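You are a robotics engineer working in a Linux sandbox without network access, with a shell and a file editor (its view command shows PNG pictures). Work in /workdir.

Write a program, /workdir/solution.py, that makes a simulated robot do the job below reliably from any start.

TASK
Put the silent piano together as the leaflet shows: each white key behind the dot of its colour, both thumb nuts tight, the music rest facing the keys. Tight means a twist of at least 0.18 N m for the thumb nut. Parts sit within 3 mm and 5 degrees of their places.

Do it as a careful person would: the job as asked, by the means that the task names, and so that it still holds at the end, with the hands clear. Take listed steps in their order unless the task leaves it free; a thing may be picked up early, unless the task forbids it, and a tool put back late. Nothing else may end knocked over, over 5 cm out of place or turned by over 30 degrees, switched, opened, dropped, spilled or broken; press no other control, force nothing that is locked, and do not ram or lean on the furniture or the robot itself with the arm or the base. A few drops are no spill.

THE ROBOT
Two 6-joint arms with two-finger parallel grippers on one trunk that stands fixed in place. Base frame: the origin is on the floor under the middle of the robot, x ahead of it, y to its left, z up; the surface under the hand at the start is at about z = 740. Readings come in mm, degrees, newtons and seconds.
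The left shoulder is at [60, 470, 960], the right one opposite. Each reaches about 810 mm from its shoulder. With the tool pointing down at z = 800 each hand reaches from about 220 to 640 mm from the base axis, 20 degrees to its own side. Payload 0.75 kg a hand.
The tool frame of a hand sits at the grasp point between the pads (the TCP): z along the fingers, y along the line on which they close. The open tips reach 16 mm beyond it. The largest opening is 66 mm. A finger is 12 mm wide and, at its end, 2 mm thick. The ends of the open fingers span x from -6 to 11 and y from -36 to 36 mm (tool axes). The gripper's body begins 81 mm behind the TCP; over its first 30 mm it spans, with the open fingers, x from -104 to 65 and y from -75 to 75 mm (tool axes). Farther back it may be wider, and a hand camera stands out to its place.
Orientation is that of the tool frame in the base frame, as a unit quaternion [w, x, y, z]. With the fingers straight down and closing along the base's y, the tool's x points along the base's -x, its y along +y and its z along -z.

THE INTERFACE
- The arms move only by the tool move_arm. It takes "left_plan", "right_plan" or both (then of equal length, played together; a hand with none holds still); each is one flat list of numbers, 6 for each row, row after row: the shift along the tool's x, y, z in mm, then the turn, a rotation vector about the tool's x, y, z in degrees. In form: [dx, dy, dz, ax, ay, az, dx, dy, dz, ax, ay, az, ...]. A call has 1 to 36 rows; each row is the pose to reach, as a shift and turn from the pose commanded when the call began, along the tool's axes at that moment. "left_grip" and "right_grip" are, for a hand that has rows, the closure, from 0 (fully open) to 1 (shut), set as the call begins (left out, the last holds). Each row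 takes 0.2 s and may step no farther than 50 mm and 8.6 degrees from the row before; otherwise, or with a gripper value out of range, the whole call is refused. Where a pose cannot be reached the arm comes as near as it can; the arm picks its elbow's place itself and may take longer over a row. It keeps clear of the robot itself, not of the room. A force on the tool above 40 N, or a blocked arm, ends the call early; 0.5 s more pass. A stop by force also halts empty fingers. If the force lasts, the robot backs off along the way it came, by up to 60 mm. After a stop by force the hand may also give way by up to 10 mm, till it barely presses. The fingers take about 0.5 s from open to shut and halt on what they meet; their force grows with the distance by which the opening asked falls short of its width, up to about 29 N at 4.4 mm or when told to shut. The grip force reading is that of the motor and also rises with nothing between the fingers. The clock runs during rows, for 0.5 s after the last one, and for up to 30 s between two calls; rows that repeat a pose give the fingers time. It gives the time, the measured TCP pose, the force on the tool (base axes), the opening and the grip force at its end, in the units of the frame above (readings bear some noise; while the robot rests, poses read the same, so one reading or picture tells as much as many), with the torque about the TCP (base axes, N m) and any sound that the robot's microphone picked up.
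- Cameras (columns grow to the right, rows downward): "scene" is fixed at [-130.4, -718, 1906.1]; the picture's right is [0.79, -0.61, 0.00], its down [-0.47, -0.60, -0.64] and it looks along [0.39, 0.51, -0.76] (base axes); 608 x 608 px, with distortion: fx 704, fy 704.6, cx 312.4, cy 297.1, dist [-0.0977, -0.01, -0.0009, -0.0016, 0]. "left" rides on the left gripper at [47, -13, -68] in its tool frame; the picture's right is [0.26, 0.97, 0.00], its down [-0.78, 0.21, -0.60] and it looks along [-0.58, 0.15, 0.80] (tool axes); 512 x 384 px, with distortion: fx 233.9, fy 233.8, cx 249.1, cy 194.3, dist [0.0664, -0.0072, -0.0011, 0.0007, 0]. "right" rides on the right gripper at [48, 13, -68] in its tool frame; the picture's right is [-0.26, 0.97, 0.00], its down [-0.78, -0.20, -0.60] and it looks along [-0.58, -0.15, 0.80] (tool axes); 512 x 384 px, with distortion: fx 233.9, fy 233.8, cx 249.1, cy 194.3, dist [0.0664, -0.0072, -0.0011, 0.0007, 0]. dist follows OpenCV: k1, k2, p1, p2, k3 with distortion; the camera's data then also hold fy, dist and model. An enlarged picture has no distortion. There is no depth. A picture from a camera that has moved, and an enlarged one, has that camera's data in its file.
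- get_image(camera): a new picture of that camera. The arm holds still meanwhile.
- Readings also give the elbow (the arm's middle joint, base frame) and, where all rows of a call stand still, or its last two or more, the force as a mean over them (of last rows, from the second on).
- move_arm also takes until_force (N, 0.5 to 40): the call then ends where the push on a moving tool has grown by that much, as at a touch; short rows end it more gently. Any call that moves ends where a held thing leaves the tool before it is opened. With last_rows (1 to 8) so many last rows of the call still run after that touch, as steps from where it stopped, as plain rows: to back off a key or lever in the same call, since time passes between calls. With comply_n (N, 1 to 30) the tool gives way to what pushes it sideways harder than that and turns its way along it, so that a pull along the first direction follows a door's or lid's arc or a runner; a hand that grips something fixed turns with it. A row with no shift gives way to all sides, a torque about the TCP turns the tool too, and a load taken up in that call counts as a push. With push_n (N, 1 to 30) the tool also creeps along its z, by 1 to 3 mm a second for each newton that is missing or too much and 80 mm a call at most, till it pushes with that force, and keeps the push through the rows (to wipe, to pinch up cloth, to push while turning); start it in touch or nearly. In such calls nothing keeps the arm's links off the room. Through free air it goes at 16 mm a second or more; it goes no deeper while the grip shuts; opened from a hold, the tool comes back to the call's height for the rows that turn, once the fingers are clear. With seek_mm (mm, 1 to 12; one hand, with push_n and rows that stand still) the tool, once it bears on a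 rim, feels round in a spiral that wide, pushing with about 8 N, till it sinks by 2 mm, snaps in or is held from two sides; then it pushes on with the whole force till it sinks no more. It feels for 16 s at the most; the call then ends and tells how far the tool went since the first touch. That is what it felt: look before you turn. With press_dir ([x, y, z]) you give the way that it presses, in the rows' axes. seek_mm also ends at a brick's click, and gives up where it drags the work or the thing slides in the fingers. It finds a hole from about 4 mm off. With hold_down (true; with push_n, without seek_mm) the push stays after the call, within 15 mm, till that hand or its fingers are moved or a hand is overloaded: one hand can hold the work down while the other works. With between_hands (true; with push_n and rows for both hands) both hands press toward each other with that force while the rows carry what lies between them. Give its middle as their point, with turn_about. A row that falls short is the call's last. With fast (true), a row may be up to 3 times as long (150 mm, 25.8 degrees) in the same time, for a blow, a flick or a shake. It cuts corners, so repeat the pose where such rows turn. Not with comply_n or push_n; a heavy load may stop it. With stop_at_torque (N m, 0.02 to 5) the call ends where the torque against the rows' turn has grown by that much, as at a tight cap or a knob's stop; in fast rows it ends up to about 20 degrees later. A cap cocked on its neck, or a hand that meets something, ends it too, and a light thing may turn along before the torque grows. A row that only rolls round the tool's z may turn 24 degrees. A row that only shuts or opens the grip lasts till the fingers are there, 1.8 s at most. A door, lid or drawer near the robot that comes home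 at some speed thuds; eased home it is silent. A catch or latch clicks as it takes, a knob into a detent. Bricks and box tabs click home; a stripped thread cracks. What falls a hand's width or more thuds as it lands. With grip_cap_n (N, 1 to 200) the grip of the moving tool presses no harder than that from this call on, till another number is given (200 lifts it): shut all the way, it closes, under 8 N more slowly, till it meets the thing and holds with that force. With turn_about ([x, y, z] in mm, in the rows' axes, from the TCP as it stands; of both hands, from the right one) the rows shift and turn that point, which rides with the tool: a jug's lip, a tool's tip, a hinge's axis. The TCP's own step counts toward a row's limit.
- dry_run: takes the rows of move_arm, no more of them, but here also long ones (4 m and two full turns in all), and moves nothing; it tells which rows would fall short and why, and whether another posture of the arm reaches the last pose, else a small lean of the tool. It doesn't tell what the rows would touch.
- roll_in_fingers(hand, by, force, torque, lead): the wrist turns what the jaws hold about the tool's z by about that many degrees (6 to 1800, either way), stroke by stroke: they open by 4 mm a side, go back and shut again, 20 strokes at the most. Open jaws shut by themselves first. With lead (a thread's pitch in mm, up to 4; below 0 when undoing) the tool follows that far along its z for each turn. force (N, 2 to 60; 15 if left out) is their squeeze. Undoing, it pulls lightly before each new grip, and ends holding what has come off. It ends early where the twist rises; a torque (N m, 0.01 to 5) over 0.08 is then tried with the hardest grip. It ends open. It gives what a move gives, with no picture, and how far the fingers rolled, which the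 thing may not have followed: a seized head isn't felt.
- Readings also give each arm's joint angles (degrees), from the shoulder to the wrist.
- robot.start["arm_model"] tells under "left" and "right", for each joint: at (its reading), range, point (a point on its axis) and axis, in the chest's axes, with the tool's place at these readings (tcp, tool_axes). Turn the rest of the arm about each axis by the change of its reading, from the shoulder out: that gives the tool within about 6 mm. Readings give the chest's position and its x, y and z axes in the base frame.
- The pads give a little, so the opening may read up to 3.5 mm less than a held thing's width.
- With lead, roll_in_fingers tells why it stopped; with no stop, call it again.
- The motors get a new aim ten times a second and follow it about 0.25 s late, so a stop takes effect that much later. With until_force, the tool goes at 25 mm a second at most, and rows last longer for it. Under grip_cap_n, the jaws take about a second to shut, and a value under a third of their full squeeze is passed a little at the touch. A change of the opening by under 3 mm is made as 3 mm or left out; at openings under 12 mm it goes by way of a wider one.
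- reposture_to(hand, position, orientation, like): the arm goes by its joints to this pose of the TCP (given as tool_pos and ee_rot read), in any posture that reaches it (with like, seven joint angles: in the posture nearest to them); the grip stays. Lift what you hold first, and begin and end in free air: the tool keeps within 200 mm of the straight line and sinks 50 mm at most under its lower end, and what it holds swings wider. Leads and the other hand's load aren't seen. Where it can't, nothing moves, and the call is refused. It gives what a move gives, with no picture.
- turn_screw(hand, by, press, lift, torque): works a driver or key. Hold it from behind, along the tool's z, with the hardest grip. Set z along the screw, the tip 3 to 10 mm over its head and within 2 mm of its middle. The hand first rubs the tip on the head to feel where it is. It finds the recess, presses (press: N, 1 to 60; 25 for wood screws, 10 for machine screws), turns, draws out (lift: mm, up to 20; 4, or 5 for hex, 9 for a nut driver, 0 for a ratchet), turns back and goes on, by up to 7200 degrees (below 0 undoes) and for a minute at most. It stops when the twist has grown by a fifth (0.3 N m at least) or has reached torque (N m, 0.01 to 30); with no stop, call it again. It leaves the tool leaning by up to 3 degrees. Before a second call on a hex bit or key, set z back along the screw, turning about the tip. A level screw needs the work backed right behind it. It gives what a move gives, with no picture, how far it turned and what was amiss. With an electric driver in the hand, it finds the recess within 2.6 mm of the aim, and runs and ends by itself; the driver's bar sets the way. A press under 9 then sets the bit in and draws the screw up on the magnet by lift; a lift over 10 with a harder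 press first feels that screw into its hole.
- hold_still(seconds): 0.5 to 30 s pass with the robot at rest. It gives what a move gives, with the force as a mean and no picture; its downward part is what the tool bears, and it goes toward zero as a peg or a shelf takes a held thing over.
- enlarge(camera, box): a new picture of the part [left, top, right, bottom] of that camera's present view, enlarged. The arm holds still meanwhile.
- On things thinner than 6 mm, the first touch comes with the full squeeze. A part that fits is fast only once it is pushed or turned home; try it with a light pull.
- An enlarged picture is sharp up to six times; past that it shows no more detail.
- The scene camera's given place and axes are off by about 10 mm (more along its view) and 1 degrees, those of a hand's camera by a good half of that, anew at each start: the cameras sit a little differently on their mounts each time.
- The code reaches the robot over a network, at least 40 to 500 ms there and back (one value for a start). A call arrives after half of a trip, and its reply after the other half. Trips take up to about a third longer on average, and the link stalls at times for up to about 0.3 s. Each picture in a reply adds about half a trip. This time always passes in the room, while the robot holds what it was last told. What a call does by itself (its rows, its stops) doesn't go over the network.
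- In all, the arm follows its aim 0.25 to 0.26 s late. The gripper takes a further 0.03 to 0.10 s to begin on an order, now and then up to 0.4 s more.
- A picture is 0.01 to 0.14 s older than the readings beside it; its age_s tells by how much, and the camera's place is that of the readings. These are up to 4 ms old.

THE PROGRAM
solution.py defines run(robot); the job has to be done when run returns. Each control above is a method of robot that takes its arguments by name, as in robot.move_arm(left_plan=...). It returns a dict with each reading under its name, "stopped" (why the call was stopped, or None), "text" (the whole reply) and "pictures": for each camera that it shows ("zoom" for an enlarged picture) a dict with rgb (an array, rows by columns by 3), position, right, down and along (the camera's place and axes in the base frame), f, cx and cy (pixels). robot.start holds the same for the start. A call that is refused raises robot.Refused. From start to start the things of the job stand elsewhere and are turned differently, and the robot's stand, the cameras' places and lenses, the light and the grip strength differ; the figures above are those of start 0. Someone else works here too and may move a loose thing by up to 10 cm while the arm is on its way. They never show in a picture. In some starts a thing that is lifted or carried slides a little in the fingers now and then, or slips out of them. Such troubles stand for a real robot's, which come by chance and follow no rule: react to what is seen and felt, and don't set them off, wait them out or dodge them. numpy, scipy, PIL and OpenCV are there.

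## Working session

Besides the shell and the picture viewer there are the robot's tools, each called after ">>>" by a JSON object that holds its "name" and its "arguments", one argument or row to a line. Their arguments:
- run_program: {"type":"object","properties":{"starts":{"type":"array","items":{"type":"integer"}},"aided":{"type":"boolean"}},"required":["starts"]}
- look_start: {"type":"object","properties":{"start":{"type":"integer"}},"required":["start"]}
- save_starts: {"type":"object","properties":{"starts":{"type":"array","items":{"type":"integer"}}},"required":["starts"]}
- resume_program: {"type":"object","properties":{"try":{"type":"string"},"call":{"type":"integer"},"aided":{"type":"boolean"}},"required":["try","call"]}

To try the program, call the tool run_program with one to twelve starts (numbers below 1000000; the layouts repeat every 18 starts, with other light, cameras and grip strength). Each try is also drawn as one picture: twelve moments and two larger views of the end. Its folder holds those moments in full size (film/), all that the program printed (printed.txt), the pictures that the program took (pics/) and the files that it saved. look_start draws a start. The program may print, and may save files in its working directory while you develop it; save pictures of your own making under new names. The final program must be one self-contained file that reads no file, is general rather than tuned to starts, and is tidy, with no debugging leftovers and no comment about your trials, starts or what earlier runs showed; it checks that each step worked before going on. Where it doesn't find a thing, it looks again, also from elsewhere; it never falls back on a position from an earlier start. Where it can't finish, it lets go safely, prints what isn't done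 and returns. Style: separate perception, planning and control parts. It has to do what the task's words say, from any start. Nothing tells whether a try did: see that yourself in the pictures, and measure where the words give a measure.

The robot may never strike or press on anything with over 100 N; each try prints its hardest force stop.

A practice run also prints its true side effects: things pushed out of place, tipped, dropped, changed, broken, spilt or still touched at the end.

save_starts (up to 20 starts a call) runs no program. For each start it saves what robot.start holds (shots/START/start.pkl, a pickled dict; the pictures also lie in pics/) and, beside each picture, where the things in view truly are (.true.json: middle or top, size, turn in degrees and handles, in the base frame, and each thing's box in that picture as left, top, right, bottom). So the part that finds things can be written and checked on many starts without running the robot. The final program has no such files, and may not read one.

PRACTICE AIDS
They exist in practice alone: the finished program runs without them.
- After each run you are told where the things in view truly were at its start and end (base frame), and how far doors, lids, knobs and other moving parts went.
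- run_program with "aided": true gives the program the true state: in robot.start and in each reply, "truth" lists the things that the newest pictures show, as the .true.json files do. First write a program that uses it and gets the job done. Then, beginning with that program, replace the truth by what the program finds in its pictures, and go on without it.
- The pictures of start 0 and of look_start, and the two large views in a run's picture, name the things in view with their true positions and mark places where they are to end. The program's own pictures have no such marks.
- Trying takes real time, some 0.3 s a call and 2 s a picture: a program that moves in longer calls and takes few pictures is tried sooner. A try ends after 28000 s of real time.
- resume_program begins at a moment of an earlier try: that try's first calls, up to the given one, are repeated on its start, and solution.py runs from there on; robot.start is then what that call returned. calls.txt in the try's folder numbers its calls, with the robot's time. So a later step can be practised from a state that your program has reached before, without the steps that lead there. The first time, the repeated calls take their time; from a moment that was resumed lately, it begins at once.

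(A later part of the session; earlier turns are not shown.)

```bash
cd /workdir && cat src/i_job.py
```

```text
# ======================================================================
# Control: turning a thumb nut
# ======================================================================

class Screwing:
    """Turns a nut down its stud, stroke by stroke. The hand swings about the stud, so it may lean to reach it."""

    TWIST, TIGHT, PLENTY = 0.28, 0.25, 0.33
    PITCH, THREAD_START, STUD_END = 1.0, 6.5, 8.0
    HOP, NEARLY_DOWN = 7.0, 1.5

    def __init__(self, scene, arm, nut, seat):
        self.scene, self.arm, self.nut, self.seat = scene, arm, nut, seat
        self.hold = turn("z", yaw_of(arm.tool() @ inverse(nut.grasp.hold))) @ nut.grasp.hold
        self.firm_hold = self.hold if nut.grasp.tilt else self.hold @ shift(x=-3.0)
        self.home = apply(scene.bed.pose @ seat.pose, (0, 0, 0))
        low, high = stroke_range(arm.chain, Relief(scene), pose(self.home), self.hold)
        self.stroke = np.clip((high - low) // 30 * 30, 30, 300)
        self.end = min(low + (high - low - self.stroke) / 2, max(low, -LEAST_STROKE))
        self.height, self.correction, self.pull = self.THREAD_START, np.zeros(3), np.zeros(3)
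        self.idle_torques = None

    def grip_point(self):
        return (self.arm.tool() @ inverse(self.hold))[:3, 3]

    def angle(self):
        return self.end - 30 + (yaw_of(self.arm.tool() @ inverse(self.hold)) - self.end + 30) % 360

    def tool_at(self, point, angle):
        return pose(point) @ turn("z", angle) @ self.hold

    def swing(self, centre, by, move, fast, **options):
        """Swing the hand about the upright through `centre`; it shifts by `move` early on."""
        start = pose(-centre) @ self.arm.goal()
        fractions = np.linspace(0, 1, int(abs(by) / (24 if fast else 8)) + 2)[1:]
        self.arm.sweep([pose(centre + move * min(3 * f, 1)) @ turn("z", f * by) @ start for f in fractions], fast=fast, **options)

    def centre(self):
        return (self.arm.goal() @ inverse(self.hold))[:3, 3]

    def twist(self, centre, by, move=np.zeros(3), fast=False):
        """Turn the nut clockwise; tells whether its twist stopped the hand."""
        try:
            self.swing(centre, by, move + UP * self.PITCH * by / 360, fast, stop_at_torque=self.TWIST)
        except Stopped:
            return True
        return False

    def held_at(self):
        """Where the nut in the fingers is seen to be, from its seat, in the base's axes."""
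        picture = self.arm.picture()
        self.scene.measure_hold(picture, self.nut)
        self.scene.follow_bed(picture)
        return (self.nut.pose - self.scene.bed.pose @ self.seat.pose)[:3, 3]

    def comes_off(self):
        """Try with a light pull whether the nut is still free of the thread; if it isn't, the hand goes back down."""
        down = self.arm.goal()
        self.arm.rise(14.0, 3.0)
        if self.held_at()[2] > self.STUD_END + 3.5:
            return True
        self.arm.slide(down, 3.0)
        return False

    def start(self):
        """Set the held nut, which hovers over the stud, on the thread and give it a first stroke."""
        arm, nut = self.arm, self.nut
        height = self.seat.offsets(self.scene.bed.pose, arm.tool() @ nut.in_hand)[0, 2]
        nut.holder, nut.stud = None, self.seat
        arm.slide(raised(arm.goal(), self.THREAD_START - 2.5 - height), 2.0)
        for rubs in range(3):
            at = self.held_at()
            if at[2] + max(np.hypot(*at[:2]) - 1.0, 0) < self.STUD_END - 0.7 + 0.4 * rubs:
                break
            if rubs < 2:
                arm.rub(shift(*np.clip(-at[:2], -3, 3)) @ arm.goal())
            elif self.comes_off():
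                nut.holder, nut.stud = arm.hand, None
                raise Trouble("the thumb nut didn't go on its stud")
        self.twist((arm.goal() @ nut.in_hand)[:3, 3], self.end)

    def sight(self):
        """Correct the nut's height on the stud by a picture; tells whether that showed it."""
        height = self.scene.height_on_stud(self.arm.picture(), self.nut, self.height)
        if height is not None:
            self.height = max((self.height + height) / 2, 0.0)
        return height is not None

    def nut_point(self):
        return apply(self.scene.bed.pose @ self.seat.pose, self.height * UP)

    def hover(self):
        """The posture from which the work can be taken up again."""
        return self.arm.chain.joints(self.tool_at(self.nut_point() + HOVER * UP, self.end + self.stroke))

    def regrip(self):
        """Swing back with open fingers and bring them around the nut anew, learning how far the arm lands off."""
        arm, start = self.arm, self.end + self.stroke
        arm.grip(NUT_CLEAR)
        astray = np.linalg.norm((self.grip_point() - self.nut_point())[:2]) > 6
        if astray:
            arm.rise(20.0)
            self.sight()
        if start - self.angle() > 5:
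            self.swing(self.grip_point(), start - self.angle(), self.HOP * UP, fast=self.nut.grasp.tilt == 0)
        for height, allowed in ((20.0 if astray else self.HOP, 2.0), (20.0, 2.5), (20.0, 3.5)):
            point = self.nut_point()
            arm.ease(self.tool_at(point + self.correction, start), height)
            miss = self.grip_point() - point
            self.correction = np.clip(self.correction - 0.5 * miss, -4, 4) if miss[2] < arm.BLOCKED else self.correction / 2
            self.sight()
            if np.abs(self.grip_point() - self.nut_point()).max() < allowed:
                return
        raise Trouble("the fingers didn't get around the thumb nut")

    def squeeze(self):
        self.arm.grip(0.0)
        if abs(self.arm.opening - NUT_SIZE + 1) > 2.5:
            raise Trouble("the fingers didn't close on the thumb nut")

    def turn_on(self):
        """One stroke, steered so that it doesn't drag the bed. Tells whether the nut's twist stopped it.

        A nut that is nearly down is taken in the middle of the pads, so that its twist can't prise it out of them.
        """
        self.hold = self.firm_hold if self.height < self.NEARLY_DOWN else self.hold
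        self.regrip()
        self.squeeze()
        before, angle = self.grip_point(), self.angle()
        far_to_go = self.nut.grasp.tilt == 0 and self.height > self.NEARLY_DOWN + self.PITCH * self.stroke / 360
        stopped = self.twist(self.centre(), -self.stroke, self.pull, far_to_go)
        dragged, lead = self.grip_point() - before, self.PITCH * (angle - self.angle()) / 360
        if not stopped:
            homeward = np.clip((self.home - self.nut_point()) * (0.2, 0.2, 0), -1, 1)
            self.pull = np.clip(self.pull + 0.5 * (homeward - lead * UP - dragged), -3, 3)
            self.scene.bed.pose = shift(*dragged[:2] / 2) @ self.scene.bed.pose
        self.height = max(self.height - lead, 0.0)
        return stopped

    def feel(self):
        """Yields the torque about the upright after each of a few small steps."""
        centre = self.centre()
        for _ in range(int(min(self.stroke, 42) // 6)):
            with suppress(Stopped):
                self.swing(centre, -6, np.zeros(3), fast=False)
            yield self.arm.moment[2]

    def twist_taken(self):
        """The twist that the nut takes: what small steps need with it, beyond what they need with open fingers."""
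        if self.idle_torques is None:
            self.regrip()
            self.idle_torques = list(self.feel())
        self.regrip()
        self.squeeze()
        most = 0.0
        for torque, idle in zip(self.feel(), self.idle_torques):
            most = max(most, torque - idle)
            if most > self.PLENTY:
                break
        return most

    def tighten(self):
        """Go on until the nut is down and takes the wanted twist, or has had the fingers slip round it for two turns.

        Returns the twist that it was last felt to take.
        """
        unchecked = slipped = 0
        for _ in range(int(4200 / self.stroke)):
            stopped = self.turn_on()
            unchecked += self.stroke * (self.height < 0.8)
            if self.height < self.NEARLY_DOWN and (stopped or unchecked >= 240):
                slipped += max(unchecked, 120) * (self.height < 0.5)
                twist, unchecked = self.twist_taken(), 0
                if twist > self.TIGHT or slipped > 900:
                    return twist
        raise Trouble("the thumb nut doesn't get tight")


# ======================================================================
# Control: handling the parts
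# ======================================================================

class Job(Rig):
    """Fits the parts one after the other, checking each move by sight."""

    CAPTURE = {"white": 1.1, "black": 1.0, "rail": 1.2, "nut": 0.8, "rest": 1.1}
    SEATED = 2.5
    MOST_BED_MOVES = 7

    def __init__(self, robot):
        super().__init__(robot)
        self.screwing = self.home = None
        self.bed_moves = Counter()

    def survey(self):
        super().survey()
        self.home = level(self.scene.bed.pose)

    def close_on(self, arm, part, grasp):
        """Bring the open fingers beside a part and shut them on it."""
        tool, outward, correction = grasp.tool(part.pose), part.pose[:3, :3] @ grasp.outward, np.zeros(3)
        for height, allowed in ((25.0, 2.2), (14.0, 2.8), (14.0, 4.5)):
            arm.ease(pose(correction) @ tool, height, outward)
            miss = (arm.tool() - tool)[:3, 3]
            if np.linalg.norm(miss) < allowed and abs(miss @ outward) < 3.3:
                break
            correction -= np.clip(0.4 * miss, -1.5, 1.5)
        else:
            raise Trouble(f"the fingers didn't get beside the {part.name}")
        arm.grip(0.0)
        if not -4.5 < arm.opening - grasp.width < 2.5:
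            if arm.opening < 1.0 and part.loose():
                part.lose()
            arm.grip(grasp.opening)
            raise Trouble(f"the fingers didn't close on the {part.name}")
        across_pads = to_vector(inverse(arm.tool()) @ tool) * (1, 0, 1, 0, 1, 0)
        part.holder, part.grasp, part.in_hand, part.misses = arm.hand, grasp, from_vector(across_pads) @ inverse(grasp.hold), 0
        part.failures[arm.hand, grasp] -= 1

    def fetch(self, pick):
        """Take a part from where it lies and see how it sits in the fingers."""
        scene, part, grasp, arm = self.scene, pick.part, pick.grasp, self.arms[pick.hand]
        planned = part.pose
        part.failures[arm.hand, grasp] += 1
        self.travel(arm, arm.chain.joints(grasp.tool(planned, HOVER)), grasp.opening)
        picture = arm.picture()
        scene.confirm(picture, part)
        within_reach = arm.chain.slack(arm.chain.joints(grasp.tool(part.pose))) > 0
        if max(gap(planned, part.pose)) > 6 or not within_reach or scene.watch(picture, but=part):
            part.failures[arm.hand, grasp] -= 0.8
            raise Trouble(f"the {part.name} or its neighbour has moved")
        part.last_pose = part.pose
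        self.close_on(arm, part, grasp)
        arm.rise(16.0 if part.flat() else HOVER)
        scene.measure_hold(arm.picture(), part)

    def hand_over(self, part):
        """Pass a part that is held by a side or its bottom to the other hand, a step toward turning it upright."""
        scene, giver, held = self.scene, self.arms[part.holder], part.grasp
        plan = Planner(scene).exchange(part, Hold(giver.hand, held, inverse(part.in_hand), 0.0))
        if plan.pose is None or part.misses >= TRIES_PER_HOLD:
            part.misses += 1
            return self.set_down(part, part.last_pose)
        taker, grasp = self.arms[plan.hand], plan.grasp
        part.misses += 1
        part.failures[taker.hand, grasp] += 1
        self.travel(giver, giver.chain.joints(plan.pose @ inverse(part.in_hand)))
        scene.measure_hold(giver.picture(), part)
        way_out = pose(STANDOFF * part.pose[:3, :3] @ held.outward) @ giver.goal()
        self.go(taker, taker.chain.joints(grasp.tool(part.pose, STANDOFF)), grasp.opening + 14)
        try:
            taker.slide(grasp.tool(part.pose, HOVER + 10))
            scene.sight_offered(taker.picture(), part)
            self.close_on(taker, part, grasp)
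        except Trouble:
            taker.grip(grasp.opening + 14)
            taker.slide(grasp.tool(part.pose, STANDOFF))
            raise
        giver.grip(held.opening + 10)
        giver.slide(way_out)
        self.park(giver)
        scene.measure_hold(taker.picture(), part)

    def let_go(self, arm, part):
        part.pose, part.holder = arm.tool() @ part.in_hand, None
        arm.grip(part.grasp.release)
        arm.rise(HOVER)

    def set_down(self, part, spot):
        """Lay the held part on the table. If it doesn't come to lie flat there, look what is in the way."""
        scene, arm = self.scene, self.arms[part.holder]
        part.failures[arm.hand, part.grasp] += part.misses
        part.relays += 1
        scene.bad_spots.append(apply(spot, part.shape.middle))
        self.travel(arm, arm.chain.joints(raised(spot, 14.0) @ inverse(part.in_hand)))
        arm.slide(raised(spot, -1.0) @ inverse(part.in_hand), 4.0)
        self.let_go(arm, part)
        part.pose = level(part.pose) if stands_flat(spot) else part.pose
        with suppress(Trouble):
            scene.confirm(arm.picture(), part)
        if part.pose is None or (stands_flat(spot) and not part.flat()):
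            for picture in self.views_of(part.shape.padded(60, 40), spot, 1):
                scene.review(picture)
            raise Trouble(f"the {part.name} doesn't lie as it was put down")
        scene.bad_spots.pop()

    def sight_on_bed(self, arm, part):
        picture = arm.picture()
        self.scene.measure_hold(picture, part)
        self.scene.follow_bed(picture)

    def align(self, arm, part, seat):
        """Bring a part's holes just above their pins."""
        bed, tolerance, correction = self.scene.bed, self.CAPTURE[part.kind], np.zeros(3)

        def miss():
            offsets = seat.offsets(bed.pose, arm.tool() @ part.in_hand)
            return max(np.linalg.norm(offsets[:, :2], axis=1).max(), np.abs(offsets[:, 2] - seat.depth - 4).max() / 3)

        for attempt in range(3):
            for again in range(4):
                tool = raised(seat.nearest(bed.pose, arm.tool() @ part.in_hand), seat.depth + 4) @ inverse(part.in_hand)
                arm.ease(pose(correction) @ tool, 20.0 if part.kind == "black" else 12.0)
                if miss() < tolerance * (1 + 0.1 * again):
                    break
                correction += 0.25 * np.clip((tool - arm.tool())[:3, 3], -2, 2)
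            self.sight_on_bed(arm, part)
            if miss() < tolerance * (1.3 + 0.3 * attempt):
                return
        raise Trouble(f"the {part.name} doesn't come over its pins")

    def lower(self, arm, part, delivery):
        """Take a part down over its pins. While it lands on something, it is pressed only lightly and rubbed toward its place."""
        bed, seat = self.scene.bed, delivery.seat
        height, correction = max(min(seat.depth - 8, seat.depth / 2), delivery.lift), np.zeros(3)
        arm.slide(raised(arm.goal(), height - seat.depth - 4), 3.5)
        for rubs in range(5):
            self.sight_on_bed(arm, part)
            goal, offsets = seat.nearest(bed.pose, part.pose), seat.offsets(bed.pose, part.pose)
            aside = np.abs(offsets[:, :2]).max()
            if offsets[:, 2].max() + np.ptp(offsets[:, 2]) < seat.depth - 3.5 and aside < 5:
                return arm.slide(pose(-correction) @ raised(arm.goal(), delivery.lift - height), 3.5)
            if aside > 4.5 or rubs == 4:
                raise Trouble(f"the {part.name} didn't go over its pins")
            height = max(height - 1, delivery.lift)
            correction -= goal[:3, :2] @ np.clip(offsets[:, :2].mean(0), -1.5, 1.5)
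            arm.slide(pose(correction) @ raised(goal, height) @ inverse(part.in_hand), 3.5)
            arm.rub(arm.goal(), 2.0 + 0.4 * rubs)

    def insert(self, part, delivery):
        """Lower the held part over its pins and leave it there."""
        scene, seat, arm = self.scene, delivery.seat, self.arms[part.holder]
        part.misses += 1
        self.travel(arm, arm.chain.joints(raised(delivery.pose, seat.depth + 18) @ inverse(part.in_hand)))
        self.sight_on_bed(arm, part)
        self.align(arm, part, seat)
        if part.kind == "nut":
            self.screwing = Screwing(scene, arm, part, seat)
            self.screwing.start()
            return self.finish_nut()
        self.lower(arm, part, delivery)
        self.let_go(arm, part)
        self.settle(arm, part, seat)

    def height_in_seat(self, arm, part, seat):
        """How high a part stands on its pins, seen from where the hand is or else from farther off."""
        height = self.scene.above_seat(arm.picture(), part, seat)
        for picture in self.views_of(part.shape, part.pose, 2) if height is None else ():
            height = self.scene.above_seat(picture, part, seat)
            if height is not None:
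                break
        if height is None or height > seat.depth - 3:
            raise Trouble(f"the {part.name} isn't on its pins")
        return height

    def settle(self, arm, part, seat):
        """See that a part has sunk to its seat, and press it home with shut fingers if it hasn't."""
        for presses in range(3):
            height = self.height_in_seat(arm, part, seat)
            if height < self.SEATED + presses:
                return self.scene.join(part, seat)
            tool = seat.nearest(self.scene.bed.pose, part.pose) @ part.touch(part.grasp)
            self.travel(arm, arm.chain.joints(raised(tool, height + 18)))
            arm.grip(0.0)
            arm.ease(tool, height + 8)
            arm.rise(25.0, **arm.closure(part.grasp.opening))
        raise Trouble(f"the {part.name} doesn't sink to its seat")

    def finish_nut(self):
        arm, nut = self.screwing.arm, self.screwing.nut
        twist = self.screwing.tighten()
        print(f"A thumb nut takes {twist:.2f} N m" + ("." if twist > Screwing.TIGHT else "; it may not be tight."))
        arm.grip(NUT_CLEAR)
        arm.rise(HOVER)
        self.scene.join(nut, nut.stud)

    def resume_nut(self):
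        """Go back to a nut that was left on its stud, if it is still there."""
        scene, screwing, nut = self.scene, self.screwing, self.screwing.nut
        self.travel(screwing.arm, screwing.hover(), NUT_CLEAR)
        if not screwing.sight() and screwing.height > screwing.THREAD_START - 1:
            nut.stud = None
            nut.lose()
            raise Trouble("the thumb nut has come off its stud")
        self.finish_nut()

    def drag(self, part):
        """Pull a part out of a tight place with the shut fingertips on its top."""
        hand, tool, move = Planner(self.scene).drag(part)
        arm = self.arms[hand]
        part.relays += 1
        self.travel(arm, arm.chain.joints(raised(tool, 20.0)))
        arm.grip(0.0)
        arm.ease(raised(tool, -3.0), 15.0)
        arm.slide(pose(move) @ arm.goal(), 5.0)
        arm.rise(HOVER)
        part.pose = pose(move) @ part.pose
        part.lose()
        self.search(most=6)

    def tow(self, arm, goal):
        """Slide the gripped bed toward a goal, in legs that are short until it follows. Tells whether it got there."""
        bed = self.scene.bed
        hold, opening, stride = inverse(level(bed.pose)) @ arm.tool(), arm.opening, 12.0
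        for _ in range(24):
            start = bed.pose = level(arm.tool() @ inverse(hold))
            way, twist = (goal - start)[:3, 3], np.clip(wrap(yaw_of(goal) - yaw_of(start)), -2, 2)
            if np.linalg.norm(way) < 7:
                return True
            if abs(arm.opening - opening) > 2.5 or gap(arm.tool(), arm.chain.tool(arm.q + arm.give))[0] > 60:
                break
            grip = (start @ hold)[:3, 3]
            arm.haul(pose(grip + min(stride, np.linalg.norm(way)) * unit(way) + UP) @ turn("z", twist) @ pose(-grip) @ start @ hold)
            stride = np.clip(3 * np.linalg.norm(arm.tool()[:2, 3] - grip[:2]) - 8, 12, 60)
        return False

    def slide_bed(self, slide):
        """Take hold of the seated rail and slide the bed over the table with it."""
        scene, arm, grasp = self.scene, self.arms[slide.hand], slide.grasp
        bed, rail = scene.bed, scene.rail
        rail.failures[arm.hand, grasp] += 2
        self.travel(arm, arm.chain.joints(grasp.tool(bed.pose @ rail.seat.pose, HOVER)), grasp.opening)
        scene.follow_bed(arm.picture())
        rail.pose = bed.pose @ rail.seat.pose
        self.close_on(arm, rail, grasp)
        rail.holder, in_hand = None, inverse(arm.tool()) @ bed.pose
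        try:
            rail.failures[arm.hand, grasp] -= self.tow(arm, slide.goal)
        finally:
            arm.relax()
            bed.pose, bed.misses = level(arm.tool() @ in_hand), 0
            arm.grip(grasp.opening)
            arm.rise(HOVER)
        scene.follow_bed(arm.picture())

    def bed_move(self, parts):
        """What is to be done first about the bed's place: it comes near for the nuts, and goes back before the rest."""
        kind = parts[0].kind
        if kind not in ("nut", "rest") or self.bed_moves[kind] >= self.MOST_BED_MOVES:
            return None
        planner = SlidePlanner(self.scene)
        plan = planner.toward_hands(parts) if kind == "nut" else planner.homeward(self.home)
        self.bed_moves[kind] += plan is not None
        return plan

    def check_on_pins(self, part, seat, way):
        """Look from close by at a part that has dropped onto its pins, and see it home."""
        arm, part.grasp = self.arms[way.hand], way.grasp
        part.misses += TRIES_PER_HOLD
        self.travel(arm, arm.chain.joints(way.grasp.tool(part.pose, HOVER)), way.grasp.release)
        self.settle(arm, part, seat)

    def take_up(self, parts):
        """With empty hands: see to a fallen part or a half-turned nut, else fetch the next part."""
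        scene, planner = self.scene, Planner(self.scene)
        strays = [part for part in scene.parts if part.loose() and not part.flat()]
        for stray in strays:
            seat = stray in parts and stray.kind != "nut" and stray.misses <= TRIES_PER_HOLD and scene.pinned_seat(stray)
            if seat and (way := planner.inspection(stray)).cost < np.inf:
                return self.check_on_pins(stray, seat, way)
            pick = planner.rescue(stray)
            if pick.hand:
                return self.fetch(pick)
        ready = [part for part in parts if part.loose() and part.flat()]
        on_bed = [stray for stray in strays if scene.bed.covers(apply(stray.pose, stray.shape.points)).any()]
        if any(part.stud for part in parts):
            return self.resume_nut()
        if on_bed or not ready:
            return self.drag((on_bed or [stray for stray in strays if stray in parts])[0])
        plan = self.bed_move(ready) or planner.next_pick(ready)
        if isinstance(plan, Slide):
            return self.slide_bed(plan)
        self.fetch(plan)
        if plan.spot is not None:
            self.set_down(plan.part, plan.spot)

    def deliver(self, part, due):
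        """Get rid of the held part: to the other hand, to the table or, if that is `due`, to its seat."""
        if part.grasp.quarter_turns:
            return self.hand_over(part)
        delivery = Planner(self.scene).delivery(part, due)
        if delivery.seat is not None:
            return self.insert(part, delivery)
        for grasp in part.grasps:
            self.scene.misfits[part.holder, grasp] += 0.5 * part.misses / (1 + gap(grasp.hold, part.grasp.hold)[0] / 30)
        self.set_down(part, delivery.pose)

    def step(self, parts):
        """One move toward seating one of the parts."""
        scene = self.scene
        for wanted in ([scene.bed], parts):
            if all(part.pose is None for part in wanted):
                self.search()
            if all(part.pose is None for part in wanted):
                raise Trouble(f"the {wanted[0].name} is not to be seen")
        if scene.held() is None:
            self.take_up(parts)
        while scene.held() is not None:
            self.deliver(scene.held(), scene.held() in parts)

    def recover(self):
        """Get clear of the work after a setback, and look for what it has made go missing."""
        scene, part = self.scene, self.scene.held()
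        if part is not None:
            arm = self.arms[part.holder]
            arm.grip(0.0)
            if abs(arm.opening - part.grasp.width + 1) > 3.5:
                part.pose = arm.tool() @ part.in_hand
                part.lose()
        elif self.screwing and self.screwing.nut.stud:
            self.screwing.arm.grip(NUT_CLEAR)
        relief = Relief(scene)
        for arm in self.arms.values():
            if relief.room(arm.tool(), hand_points(round(arm.opening))[0]) < HOVER:
                arm.rise(30.0)
        if scene.held() is None:
            self.search(most=6)

    def unseated(self, kind):
        return [part for part in self.scene.parts if part.kind == kind and part.seat is None]

    def fit_all(self, kind):
        """Seat all parts of a kind, retrying after setbacks."""
        setbacks = 0
        for _ in range(36 + 6 * len(self.unseated(kind))):
            try:
                self.step(self.unseated(kind))
                setbacks = 0
            except Trouble as trouble:
                print(f"Setback: {trouble}.")
                setbacks += 1
                if setbacks > 16:
                    raise
                with suppress(Trouble):
                    self.recover()
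            if not self.unseated(kind):
                return
        raise Trouble(f"the {self.unseated(kind)[0].name} doesn't get to its place")

    def withdraw(self):
        """Put down whatever is still held and take the hands clear."""
        with suppress(Trouble):
            self.recover()
        for _ in range(3):
            if self.scene.held() is not None:
                with suppress(Trouble):
                    self.scene.bed.pose = self.scene.bed.last_pose if self.scene.bed.pose is None else self.scene.bed.pose
                    self.deliver(self.scene.held(), due=False)
        if (part := self.scene.held()) is not None:
            arm = self.arms[part.holder]
            with suppress(Trouble):
                arm.rise(-Relief(self.scene).room(arm.tool() @ part.in_hand, underside(part.shape), wide=False), 4.0)
                self.let_go(arm, part)
        for arm in sorted(self.arms.values(), key=lambda arm: abs(arm.tool()[1, 3])):
            with suppress(Trouble):
                self.park(arm)


def run(robot):
    job = Job(robot)
    try:
        job.survey()
        for kind in STEPS:
            job.fit_all(kind)
    except (Trouble, ArithmeticError, LookupError, ValueError) as trouble:
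        left = Counter(part.name for kind in STEPS for part in job.unseated(kind))
        print(f"Stopped: {trouble}. Not fitted: {', '.join(f'{count} x {name}' for name, count in left.items())}.")
    else:
        print("The piano is put together.")
    job.withdraw()
```

```bash
cd /workdir && cat src/b_parts.py
```

```text
# ======================================================================
# The parts: their shapes, colours and places on the bed
# ======================================================================

TABLE, IVORY, WOOD, EBONY, WALNUT, FELT, BRASS, STEEL, LEAD, HOLE, BORE, UNKNOWN, DOT = range(13)
DOT_NAMES = ("red", "orange", "yellow", "green", "teal", "blue", "purple", "pink")
COLOURS = np.array([
    (100, 122, 141), (214, 215, 213), (186, 163, 115), (56, 56, 54), (108, 85, 67), (152, 73, 75),
    (175, 145, 60), (185, 186, 186), (132, 133, 132), (30, 22, 15), (105, 82, 48), (100, 100, 100),
    (170, 82, 80), (212, 148, 90), (218, 203, 100), (90, 145, 92), (76, 148, 150), (72, 104, 164),
    (122, 94, 156), (212, 158, 176)], np.float32)

TABLE_Z = 740.0
PIN_X = np.r_[-30.8 - 13.99 * np.arange(4, -1, -1), -23.5 + 94 / 7 * (np.arange(7) + 0.5), 82.25]
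WHITE_PINS, BLACK_PINS = (0, 2, 4, 5, 7, 9, 11, 12), (1, 3, 6, 8, 10)
PIN_Y, PIN_PITCH, PIN_SHOULDER, PIN_TOP = 20.0, 74.0, 39.6, 41.5
KEY_SEAT, KEY_HEIGHT = 23.5, 15.0
STUD_X, STUD_Y, STUD_TOP, RAIL_SEAT, RAIL_HEIGHT = 109.0, 43.0, 65.0, 43.0, 14.0
PEG_X, PEG_TOP = 55.0, 23.6
NUT_SIZE, NUT_HEIGHT, COLLAR_SIZE, COLLAR_HEIGHT = 25.5, 14.0, 18.0, 4.2
DOT_Y = -114.0
STEPS = ("white", "black", "rail", "nut", "rest")


def level(T):
    """The nearest pose that stands flat on the table."""
    return shift(*T[:2, 3], TABLE_Z) @ turn("z", yaw_of(T))


def stands_flat(T):
    return lean_of(T) < 4 and abs(T[2, 3] - TABLE_Z) < 5


class Solid:
    """A box or an upright cylinder of one material.

    One of a seated part has a `play`, how far (mm) it may lie from its place; its lower edges are lost in shadow.
    """

    def __init__(self, frame, half, material, round=False, edges=True, bevel=0.0, play=0.0):
        self.frame, self.from_part = frame, inverse(frame)
        self.half, self.material = np.asarray(half, float), material
        self.round, self.edges, self.bevel, self.play = round, edges, bevel, play

    def moved(self, T, play):
        return Solid(T @ self.frame, self.half, self.material, self.round, self.edges, self.bevel, play)

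    def corners(self):
        return apply(self.frame, grid((-1, 1), (-1, 1), (-1, 1)) * self.half)

    def outline(self):
        """Points on the edges, in units of the half sizes, and the edges' directions there."""
        if not self.edges:
            return np.zeros((0, 3)), np.zeros((0, 3))
        if self.round:
            a = np.linspace(0, 2 * np.pi, max(20, int(self.half[0] * 4)), endpoint=False)
            heights = np.r_[1, np.linspace(-1, 1, int(self.half[2] * 1.6) + 1)[1:-1] if self.half[0] > 5 else []]
            return (np.concatenate([np.c_[np.cos(a), np.sin(a), z + 0 * a] for z in heights]),
                    np.concatenate([np.c_[-np.sin(a), np.cos(a), 0 * a], np.tile(UP, (len(a) * (len(heights) - 1), 1))]))
        points, tangents = [], []
        for axis in range(3):
            steps = np.linspace(-1, 1, int(self.half[axis] / 0.7) + 1)[1:-1]
            points.append(np.roll(grid((-1, 1), (-1, 1), steps), axis + 1, axis=1))
            tangents.append(np.tile(np.eye(3)[axis], (len(points[-1]), 1)))
        lit = (np.concatenate(points)[:, 2] > -1) | (self.play == 0)
        return np.concatenate(points)[lit], np.concatenate(tangents)[lit]


def box(x, y, z, material, edges=True, bevel=0.0):
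    low, high = np.array([x, y, z], float).T
    return Solid(pose((low + high) / 2), np.abs(high - low) / 2, material, False, edges, bevel)


def post(x, y, z, diameter, material, edges=True):
    return Solid(shift(x, y, sum(z) / 2), (diameter / 2, diameter / 2, (z[1] - z[0]) / 2), material, True, edges)


def disc(x, y, z, diameter, material):
    return post(x, y, (z - 0.5, z + 0.05), diameter, material)


class Shape:
    """A rigid body made of solids, with the points of its edges."""

    def __init__(self, solids):
        self.solids = solids
        points, tangents, outward, traits = [], [], [], []
        for solid in solids:
            at, along = solid.outline()
            points.append(apply(solid.frame, at * solid.half))
            tangents.append(along @ solid.frame[:3, :3].T)
            outward.append((at * (1 - np.abs(along))) @ solid.frame[:3, :3].T)
            size = 2 * solid.half[0] if solid.round else 99.0
            traits.append(np.tile((size, solid.bevel, solid.play), (len(at), 1)))
        self.points, self.tangents, self.outward = map(np.concatenate, (points, tangents, outward))
        self.sizes, self.bevels, plays = np.concatenate(traits).T
        self.plays = np.maximum(plays, self.bevels * np.where(self.points[:, 2] < 0.1, 0.8, 0.35))
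        corners = np.concatenate([solid.corners() for solid in solids])
        self.low, self.high = corners.min(0), corners.max(0)
        self.middle, self.extent = (self.high + self.low) / 2, (self.high - self.low) / 2

    def contains(self, points, margin):
        return np.any([(np.abs(apply(solid.from_part, points)) < solid.half + margin).all(-1) for solid in self.solids], axis=0)

    def moved(self, T):
        return Shape([solid.moved(T, solid.play) for solid in self.solids])

    def padded(self, x, y, z=0):
        """The bounding box, with so much room added at its sides and on top."""
        return Shape([box(*np.c_[self.low - (x, y, 0), self.high + (x, y, z)], UNKNOWN, False)])

    def lies(self):
        """The poses in which the shape can rest on a flat top, upright first, in axes that
        have their origin under its centre and their x along it."""
        centre = np.average([solid.frame[:3, 3] for solid in self.solids], 0, [solid.half.prod() for solid in self.solids])
        faces = ConvexHull(np.concatenate([solid.corners() for solid in self.solids])).equations
        depths, along, lies = -faces @ np.r_[centre, 1], np.eye(3)[self.extent[:2].argmax()], {}
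        for roll in range(0, 360, 45):
            up = Rotation.from_rotvec(np.radians(roll) * along).apply(UP)
            for _ in range(6):
                face = np.argmin(faces[:, :3] @ up / depths)
                up = -faces[face, :3]
            across = unit(np.cross(up, along))
            rotation = np.array([np.cross(across, up), across, up])
            lies.setdefault(tuple(np.round(3 * up)), pose(depths[face] * UP - rotation @ centre, rotation))
        return list(lies.values())


def bed_shape(seated=()):
    """The key bed with the `seated` parts: x runs to the player's right, y from the dots to the back."""
    inner = (-95.5, 95.5)
    solids = [box((-122, 122), (-140, 140), (0, 10.5), WALNUT, bevel=1.5),
              box(inner, (-140, -117), (0, 22), WALNUT, bevel=1.5),
              box(inner, (-102, -84), (10.5, 14.3), FELT)]
    for y in ((15, 25), (88, 126)):
        solids += [box(inner, y, (10.5, KEY_SEAT - 1.5), WALNUT, False), box(inner, y, (KEY_SEAT - 1.5, KEY_SEAT), FELT)]
    for side in (-1, 1):
        cheek = (side * 95.5, side * 122)
        solids += [box(cheek, (-140, 27), (0, 31.4), WALNUT, bevel=1.5),
                   box(cheek, (27, 140), (0, RAIL_SEAT), WALNUT, bevel=1.5),
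                   post(side * STUD_X, STUD_Y, (RAIL_SEAT, STUD_TOP), 6, UNKNOWN, False)]
    solids += [disc((i - 3.5) * 23.5, -128.3, 22, 17, DOT + i) for i in range(8)]
    solids += [solid.moved(part.seat.pose, part.seat.play) for part in seated for solid in part.shape.solids]
    keyed = [part.seat.pose[0, 3] for part in seated if part.kind in ("white", "black")]
    for x, y in product(PIN_X, (PIN_Y, PIN_Y + PIN_PITCH)):
        solids.append(post(x, y, (KEY_SEAT, PIN_SHOULDER), 4.4, BORE) if x in keyed
                      else post(x, y, (KEY_SEAT, PIN_TOP), 4, UNKNOWN, False))
    return Shape(solids)


def head_offset(note):
    return (note - 3.5) * 23.5 - PIN_X[WHITE_PINS[note]]


def stem_width(note):
    return 13.4 if note < 3 else 12.7 if note < 7 else 22.5


def key_tail(width):
    """The wooden half of a key, whose origin is under its front hole."""
    return [box((-width / 2, width / 2), (-8, 111), (0, KEY_HEIGHT), WOOD, bevel=0.4),
            disc(0, 0, KEY_HEIGHT, 4.6, BORE), disc(0, PIN_PITCH, KEY_HEIGHT, 4.6, BORE),
            disc(0, 91, KEY_HEIGHT, 9.1, LEAD), disc(0, 103, KEY_HEIGHT, 9.1, LEAD)]


def white_key_shape(note):
    width, head = stem_width(note), head_offset(note)
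    return Shape(key_tail(width) + [
        box((-width / 2, width / 2), (-87, -8), (0, KEY_HEIGHT), IVORY, bevel=0.4),
        box((head - 11.25, head + 11.25), (-134, -87), (0, KEY_HEIGHT), IVORY, bevel=0.4),
        disc(head, DOT_Y, KEY_HEIGHT, 16.9, DOT + note)])


def black_key_shape():
    return Shape(key_tail(12.4) + [box((-6.2, 6.2), (-85, -8), (0, KEY_HEIGHT), EBONY),
                                   box((-5.1, 5.1), (-80, -8), (KEY_HEIGHT, 26), EBONY)])


def rail_shape():
    solids = [box((-122, 122), (-14, 14), (0, RAIL_HEIGHT), WALNUT, bevel=1.0)]
    for side in (-1, 1):
        solids += [disc(side * STUD_X, 0, RAIL_HEIGHT, 7.7, HOLE),
                   post(side * PEG_X, 0, (RAIL_HEIGHT, PEG_TOP), 6, HOLE, False), disc(side * PEG_X, 0, PEG_TOP, 3.5, BRASS)]
    return Shape(solids)


def nut_shape():
    """A knurled head on a collar."""
    under = [post(0, 0, (-COLLAR_HEIGHT - 0.5, -COLLAR_HEIGHT), NUT_SIZE, BRASS), post(0, 0, (-COLLAR_HEIGHT, 0), COLLAR_SIZE, BRASS),
             disc(0, 0, 0, 6.2, HOLE)]
    return Shape([post(0, 0, (COLLAR_HEIGHT, NUT_HEIGHT), NUT_SIZE, BRASS), disc(0, 0, NUT_HEIGHT, 6.2, HOLE)]
                 + [solid.moved(turn("x", 180), 0.0) for solid in under])


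def rest_shape():
    """The music rest, whose origin is midway between its holes; its ledge faces -y."""
    return Shape([box((-72, 72), (-12, 16), (0, 10), WOOD, bevel=0.8),
                  box((-70, 70), (10.5, 15.5), (10, 85.5), WOOD, bevel=0.8)]
                 + [disc(side * PEG_X, 0, 10, 7, BORE) for side in (-1, 1)])


class Seat:
    """A place on the bed for a part whose `holes` go `depth` mm down over pins; `turns` fit equally well."""

    def __init__(self, kind, position, holes, depth, turns=(0,), note=None, play=0.5):
        self.kind, self.note, self.pose, self.depth, self.play = kind, note, pose(position), depth, play
        self.holes, self.turns = np.array(holes, float), np.stack([turn("z", yaw) for yaw in turns])

    def poses(self, bed):
        return bed @ self.pose @ self.turns

    def nearest(self, bed, T):
        return max(self.poses(bed), key=lambda goal: goal[:3, 0] @ T[:3, 0])

    def offsets(self, bed, T):
        """How far each hole of a part at T lies from its place."""
        return apply(inverse(self.nearest(bed, T)) @ T, self.holes) - self.holes


def seats_on_bed():
    key_holes, key_depth = [(0, 0, 0), (0, PIN_PITCH, 0)], PIN_TOP - KEY_SEAT
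    rail_top = RAIL_SEAT + RAIL_HEIGHT
    return [*(Seat("white", (PIN_X[pin], PIN_Y, KEY_SEAT), key_holes, key_depth, note=note)
              for note, pin in enumerate(WHITE_PINS)),
            *(Seat("black", (PIN_X[pin], PIN_Y, KEY_SEAT), key_holes, key_depth) for pin in BLACK_PINS),
            Seat("rail", (0, STUD_Y, RAIL_SEAT), [(-STUD_X, 0, 0), (STUD_X, 0, 0)], STUD_TOP - RAIL_SEAT, (0, 180), play=2.0),
            *(Seat("nut", (x, STUD_Y, rail_top), [(0, 0, 0)], STUD_TOP - rail_top, range(0, 360, 15))
              for x in (-STUD_X, STUD_X)),
            Seat("rest", (0, STUD_Y, rail_top), [(-PEG_X, 0, 0), (PEG_X, 0, 0)], PEG_TOP - RAIL_HEIGHT, play=1.5)]


def finger_corners(opening):
    """For each finger, in the tool's axes, the corners of a hull around it."""
    levels = (((-1.5, 8.5), (0, 2), 16), ((-20, 20), (3.5, 18), -25), ((-27, 24), (5, 23), -42),
              ((-27, 22), (5, 30), -45), ((-27, 22), (5, 36), -53), ((-27, 22), (5, 36), -60))
    section = [(x, y, z) for xs, ys, z in levels for x in xs for y in ys]
    return [(np.array(section, float) + (0, opening / 2, 0)) * (1, side, 1) for side in (-1, 1)]


def carriage_corners(opening):
    """The corners of the slides that carry the fingers."""
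    return [grid((-45, -5), side * (opening / 2 + np.array([12, 70])), (-58, -44)) for side in (-1, 1)]


@lru_cache
def hand_points(opening):
    """Points on the hand in the tool's axes: those on the fingers' ends, and all the others."""
    ends, others = [], []
    for corners in finger_corners(opening):
        levels = corners.reshape(-1, 4, 3)
        for fraction in np.r_[0:0.6:0.075, 0.75, 1.0]:
            a, b, c, d = levels[0] + fraction * (levels[1] - levels[0])
            ring = np.concatenate([np.linspace(a, c, 5), np.linspace(b, d, 5)])
            (ends if fraction < 0.6 else others).append(ring)
        others.append(levels[2])
    others += [grid((-25, 0, 22), np.linspace(-78, 78, 12), [-66]),
               grid((45, 65), (-26, 0, 26), [-62]),
               grid((-45, -60, -75, -90, -105), np.linspace(-33, 33, 5), [-88]),
               grid([-120], (-33, 0, 33), [-112])]
    return np.concatenate(ends), np.concatenate(others)


PAD = shift(3.6, 0, 15.5)


@lru_cache
def hand_bulk():
    """Points all through the room that a hand takes up with its wrist."""
    return np.concatenate([*hand_points(40), *carriage_corners(40),
                           grid(np.linspace(-104, 65, 9), np.linspace(-75, 75, 8), np.linspace(-85, -205, 7))])


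def hands_apart(first, second):
    """Whether two hands at these tool poses keep clear of each other."""
    distances, _ = KDTree(hand_bulk()).query(apply(inverse(first) @ second, hand_bulk()), distance_upper_bound=26)
    return np.isinf(distances).all()


class Grasp:
    """A way to hold a part: `hold` is the tool's pose in the part's axes. Only an `exact` one serves to seat it.

    The tips' place and the angles are given in `frame`, whose z points out of the face that the hand comes from.
    A part that is held from its side or bottom goes to the other hand, unless it can be laid down as in `landing`.
    """

    def __init__(self, tips, yaw, tilt, width, cost, pad=PAD, exact=True, frame=None, landing=None):
        hold = pointing(tips, yaw, tilt) @ inverse(pad)
        hold[2, 3] += tips[2] - apply(hold @ PAD, [(-4.7, 0, 0), (4.7, 0, 0)])[:, 2].min()
        self.rescue, frame = frame is not None, shift() if frame is None else frame
        self.hold, self.outward, self.landing = frame @ hold, frame[:3, 2], shift() if landing is None else landing
        self.quarter_turns = round(lean_of(frame) / 90) if landing is None else 0
        self.tilt, self.width, self.cost, self.exact = tilt, width, cost, exact
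        self.opening, self.release = max(width + 13, 24.0), max(width + 7, 16.0)

    def tool(self, T, back=0.0):
        """The tool's pose for a part at T, drawn back from it by so much."""
        return T @ pose(back * self.outward) @ self.hold


def rescue_grasps(middle, width, height, sides=(0, 90, 180, 270)):
    """Holds from all sides on a fallen part, at a cross-section whose `middle` has x along the part."""
    grasps, outboard = [], middle[:3, 0] @ middle[:3, 3]
    for side, yaw, tilt in product(sides, (0, 180), (-25, 0, 18, 33)):
        across, deep = (height, width) if side % 180 else (width, height)
        cost = abs(tilt - 10) / 50 + max(outboard * (-1 if yaw else 1) - 30, 0) / 40
        grasps += [Grasp((0, 0, deep / 2 - bite), yaw, tilt, across, cost + 2 * (bite < 6), exact=False, frame=middle @ turn("x", side))
                   for bite in (min(deep - 4, 12), 5.5)]
    return grasps


def key_rescues(sections):
    return [grasp for y, width, height in sections
            for grasp in rescue_grasps(shift(0, y, height / 2) @ turn("z", 90), width, height)]


def key_grasps(width, height, stations, blind_cost):
    """Holds across a key. One costs more if the hand's camera has no hole in view, by which to notice a slip."""
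    grasps = []
    for y, yaw, tilt in product(stations, (90, -90), (-25, -12, 0, 12, 22, 30, 38)):
        blind = not any(15 < (hole - y) * np.sign(yaw) < 53 for hole in (0, PIN_PITCH))
        cost = abs(y - 38) / 80 + abs(tilt - 20) / 50 + 0.4 * (yaw < 0) + blind_cost * blind
        grasps.append(Grasp((0, y, height), yaw, tilt, width, cost))
    return grasps


def white_key_grasps(note):
    head = [Grasp((head_offset(note), -100, 8.5), yaw, tilt, 22.5, 3.5) for yaw in (90, -90) for tilt in (-25, 0, 22, 35)]
    return key_grasps(stem_width(note), 8.5, (-68, -52, -36, -20, 28, 38, 54, 92), 1.0) + head \
        + key_rescues([(y, stem_width(note), KEY_HEIGHT) for y in (-65, -35, 20, 50, 90)])


@lru_cache
def black_key_grasps():
    return key_grasps(12.4, 9.5, (-72, -52, -36, -20, 28, 38, 54, 92), 2.5) \
        + key_rescues([(y, 12.4, 26.0 if y < 0 else KEY_HEIGHT) for y in (-62, -28, 22, 55, 92)])


def rail_grasps():
    by_peg = [Grasp((x, 0, RAIL_HEIGHT + 1.5), yaw, tilt, 6.0, 4.0, exact=False)
              for x in (-PEG_X, PEG_X) for yaw in (90, -90) for tilt in (-12, 0, 12)]
    fallen = [grasp for x in (-88, -25, 25, 88) for grasp in rescue_grasps(shift(x, 0, RAIL_HEIGHT / 2), 28.0, RAIL_HEIGHT)]
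    return by_peg + fallen + [Grasp((x, 0, 3.0), yaw, tilt, 28.0, (x / 50) ** 2 + abs(tilt - 15) / 50)
                     for x in range(-80, 81, 20) for yaw in (0, 180) for tilt in (-25, -12, 0, 12, 22, 30, 38)]


def rest_grasps():
    by_ledge = [grasp for x in (-62, -30, 30, 62) for grasp in rescue_grasps(shift(x, 2, 5), 28.0, 10.0, [90])]
    return by_ledge + [Grasp((x, 13, 66), yaw, tilt, 5.0, abs(x) / 100 + abs(tilt - 15) / 50)
            for x in (-55, -28, 0, 28, 55) for yaw in (0, 180) for tilt in (-30, -15, 0, 15, 30, 42, 52)]


def nut_rescues():
    """Holds across a fallen nut's rim by which one hand can lay it down a quarter turn nearer to upright."""
    grasps = []
    for side, (slant, height), yaw in product(range(0, 360, 30), ((45, 9.5), (90, 9.0), (135, 4.5)), (0, 180)):
        axes = shift(z=height) @ turn("z", side)
        landing = shift() if slant == 45 else shift(z=NUT_SIZE / 2) @ turn("y", -90) @ inverse(axes)
        grasps.append(Grasp((0, 0, -4.5), yaw, -4, NUT_SIZE, 12.0 * (slant > 45), exact=False,
                            frame=axes @ turn("y", slant), landing=landing))
    return grasps


@lru_cache
def nut_grasps():
    """An upright hand has the nut on its roll axis; a leaning one has it across the middle of the pads."""
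    return [Grasp((0, 0, 3.5), yaw, -tilt, NUT_SIZE, tilt / 6 + bool(tilt), PAD @ shift(z=-2) if tilt else shift(z=15.5))
            for yaw in range(0, 360, 30) for tilt in (0, 8, 14, 20, 26, 32, 37)] + nut_rescues()
```

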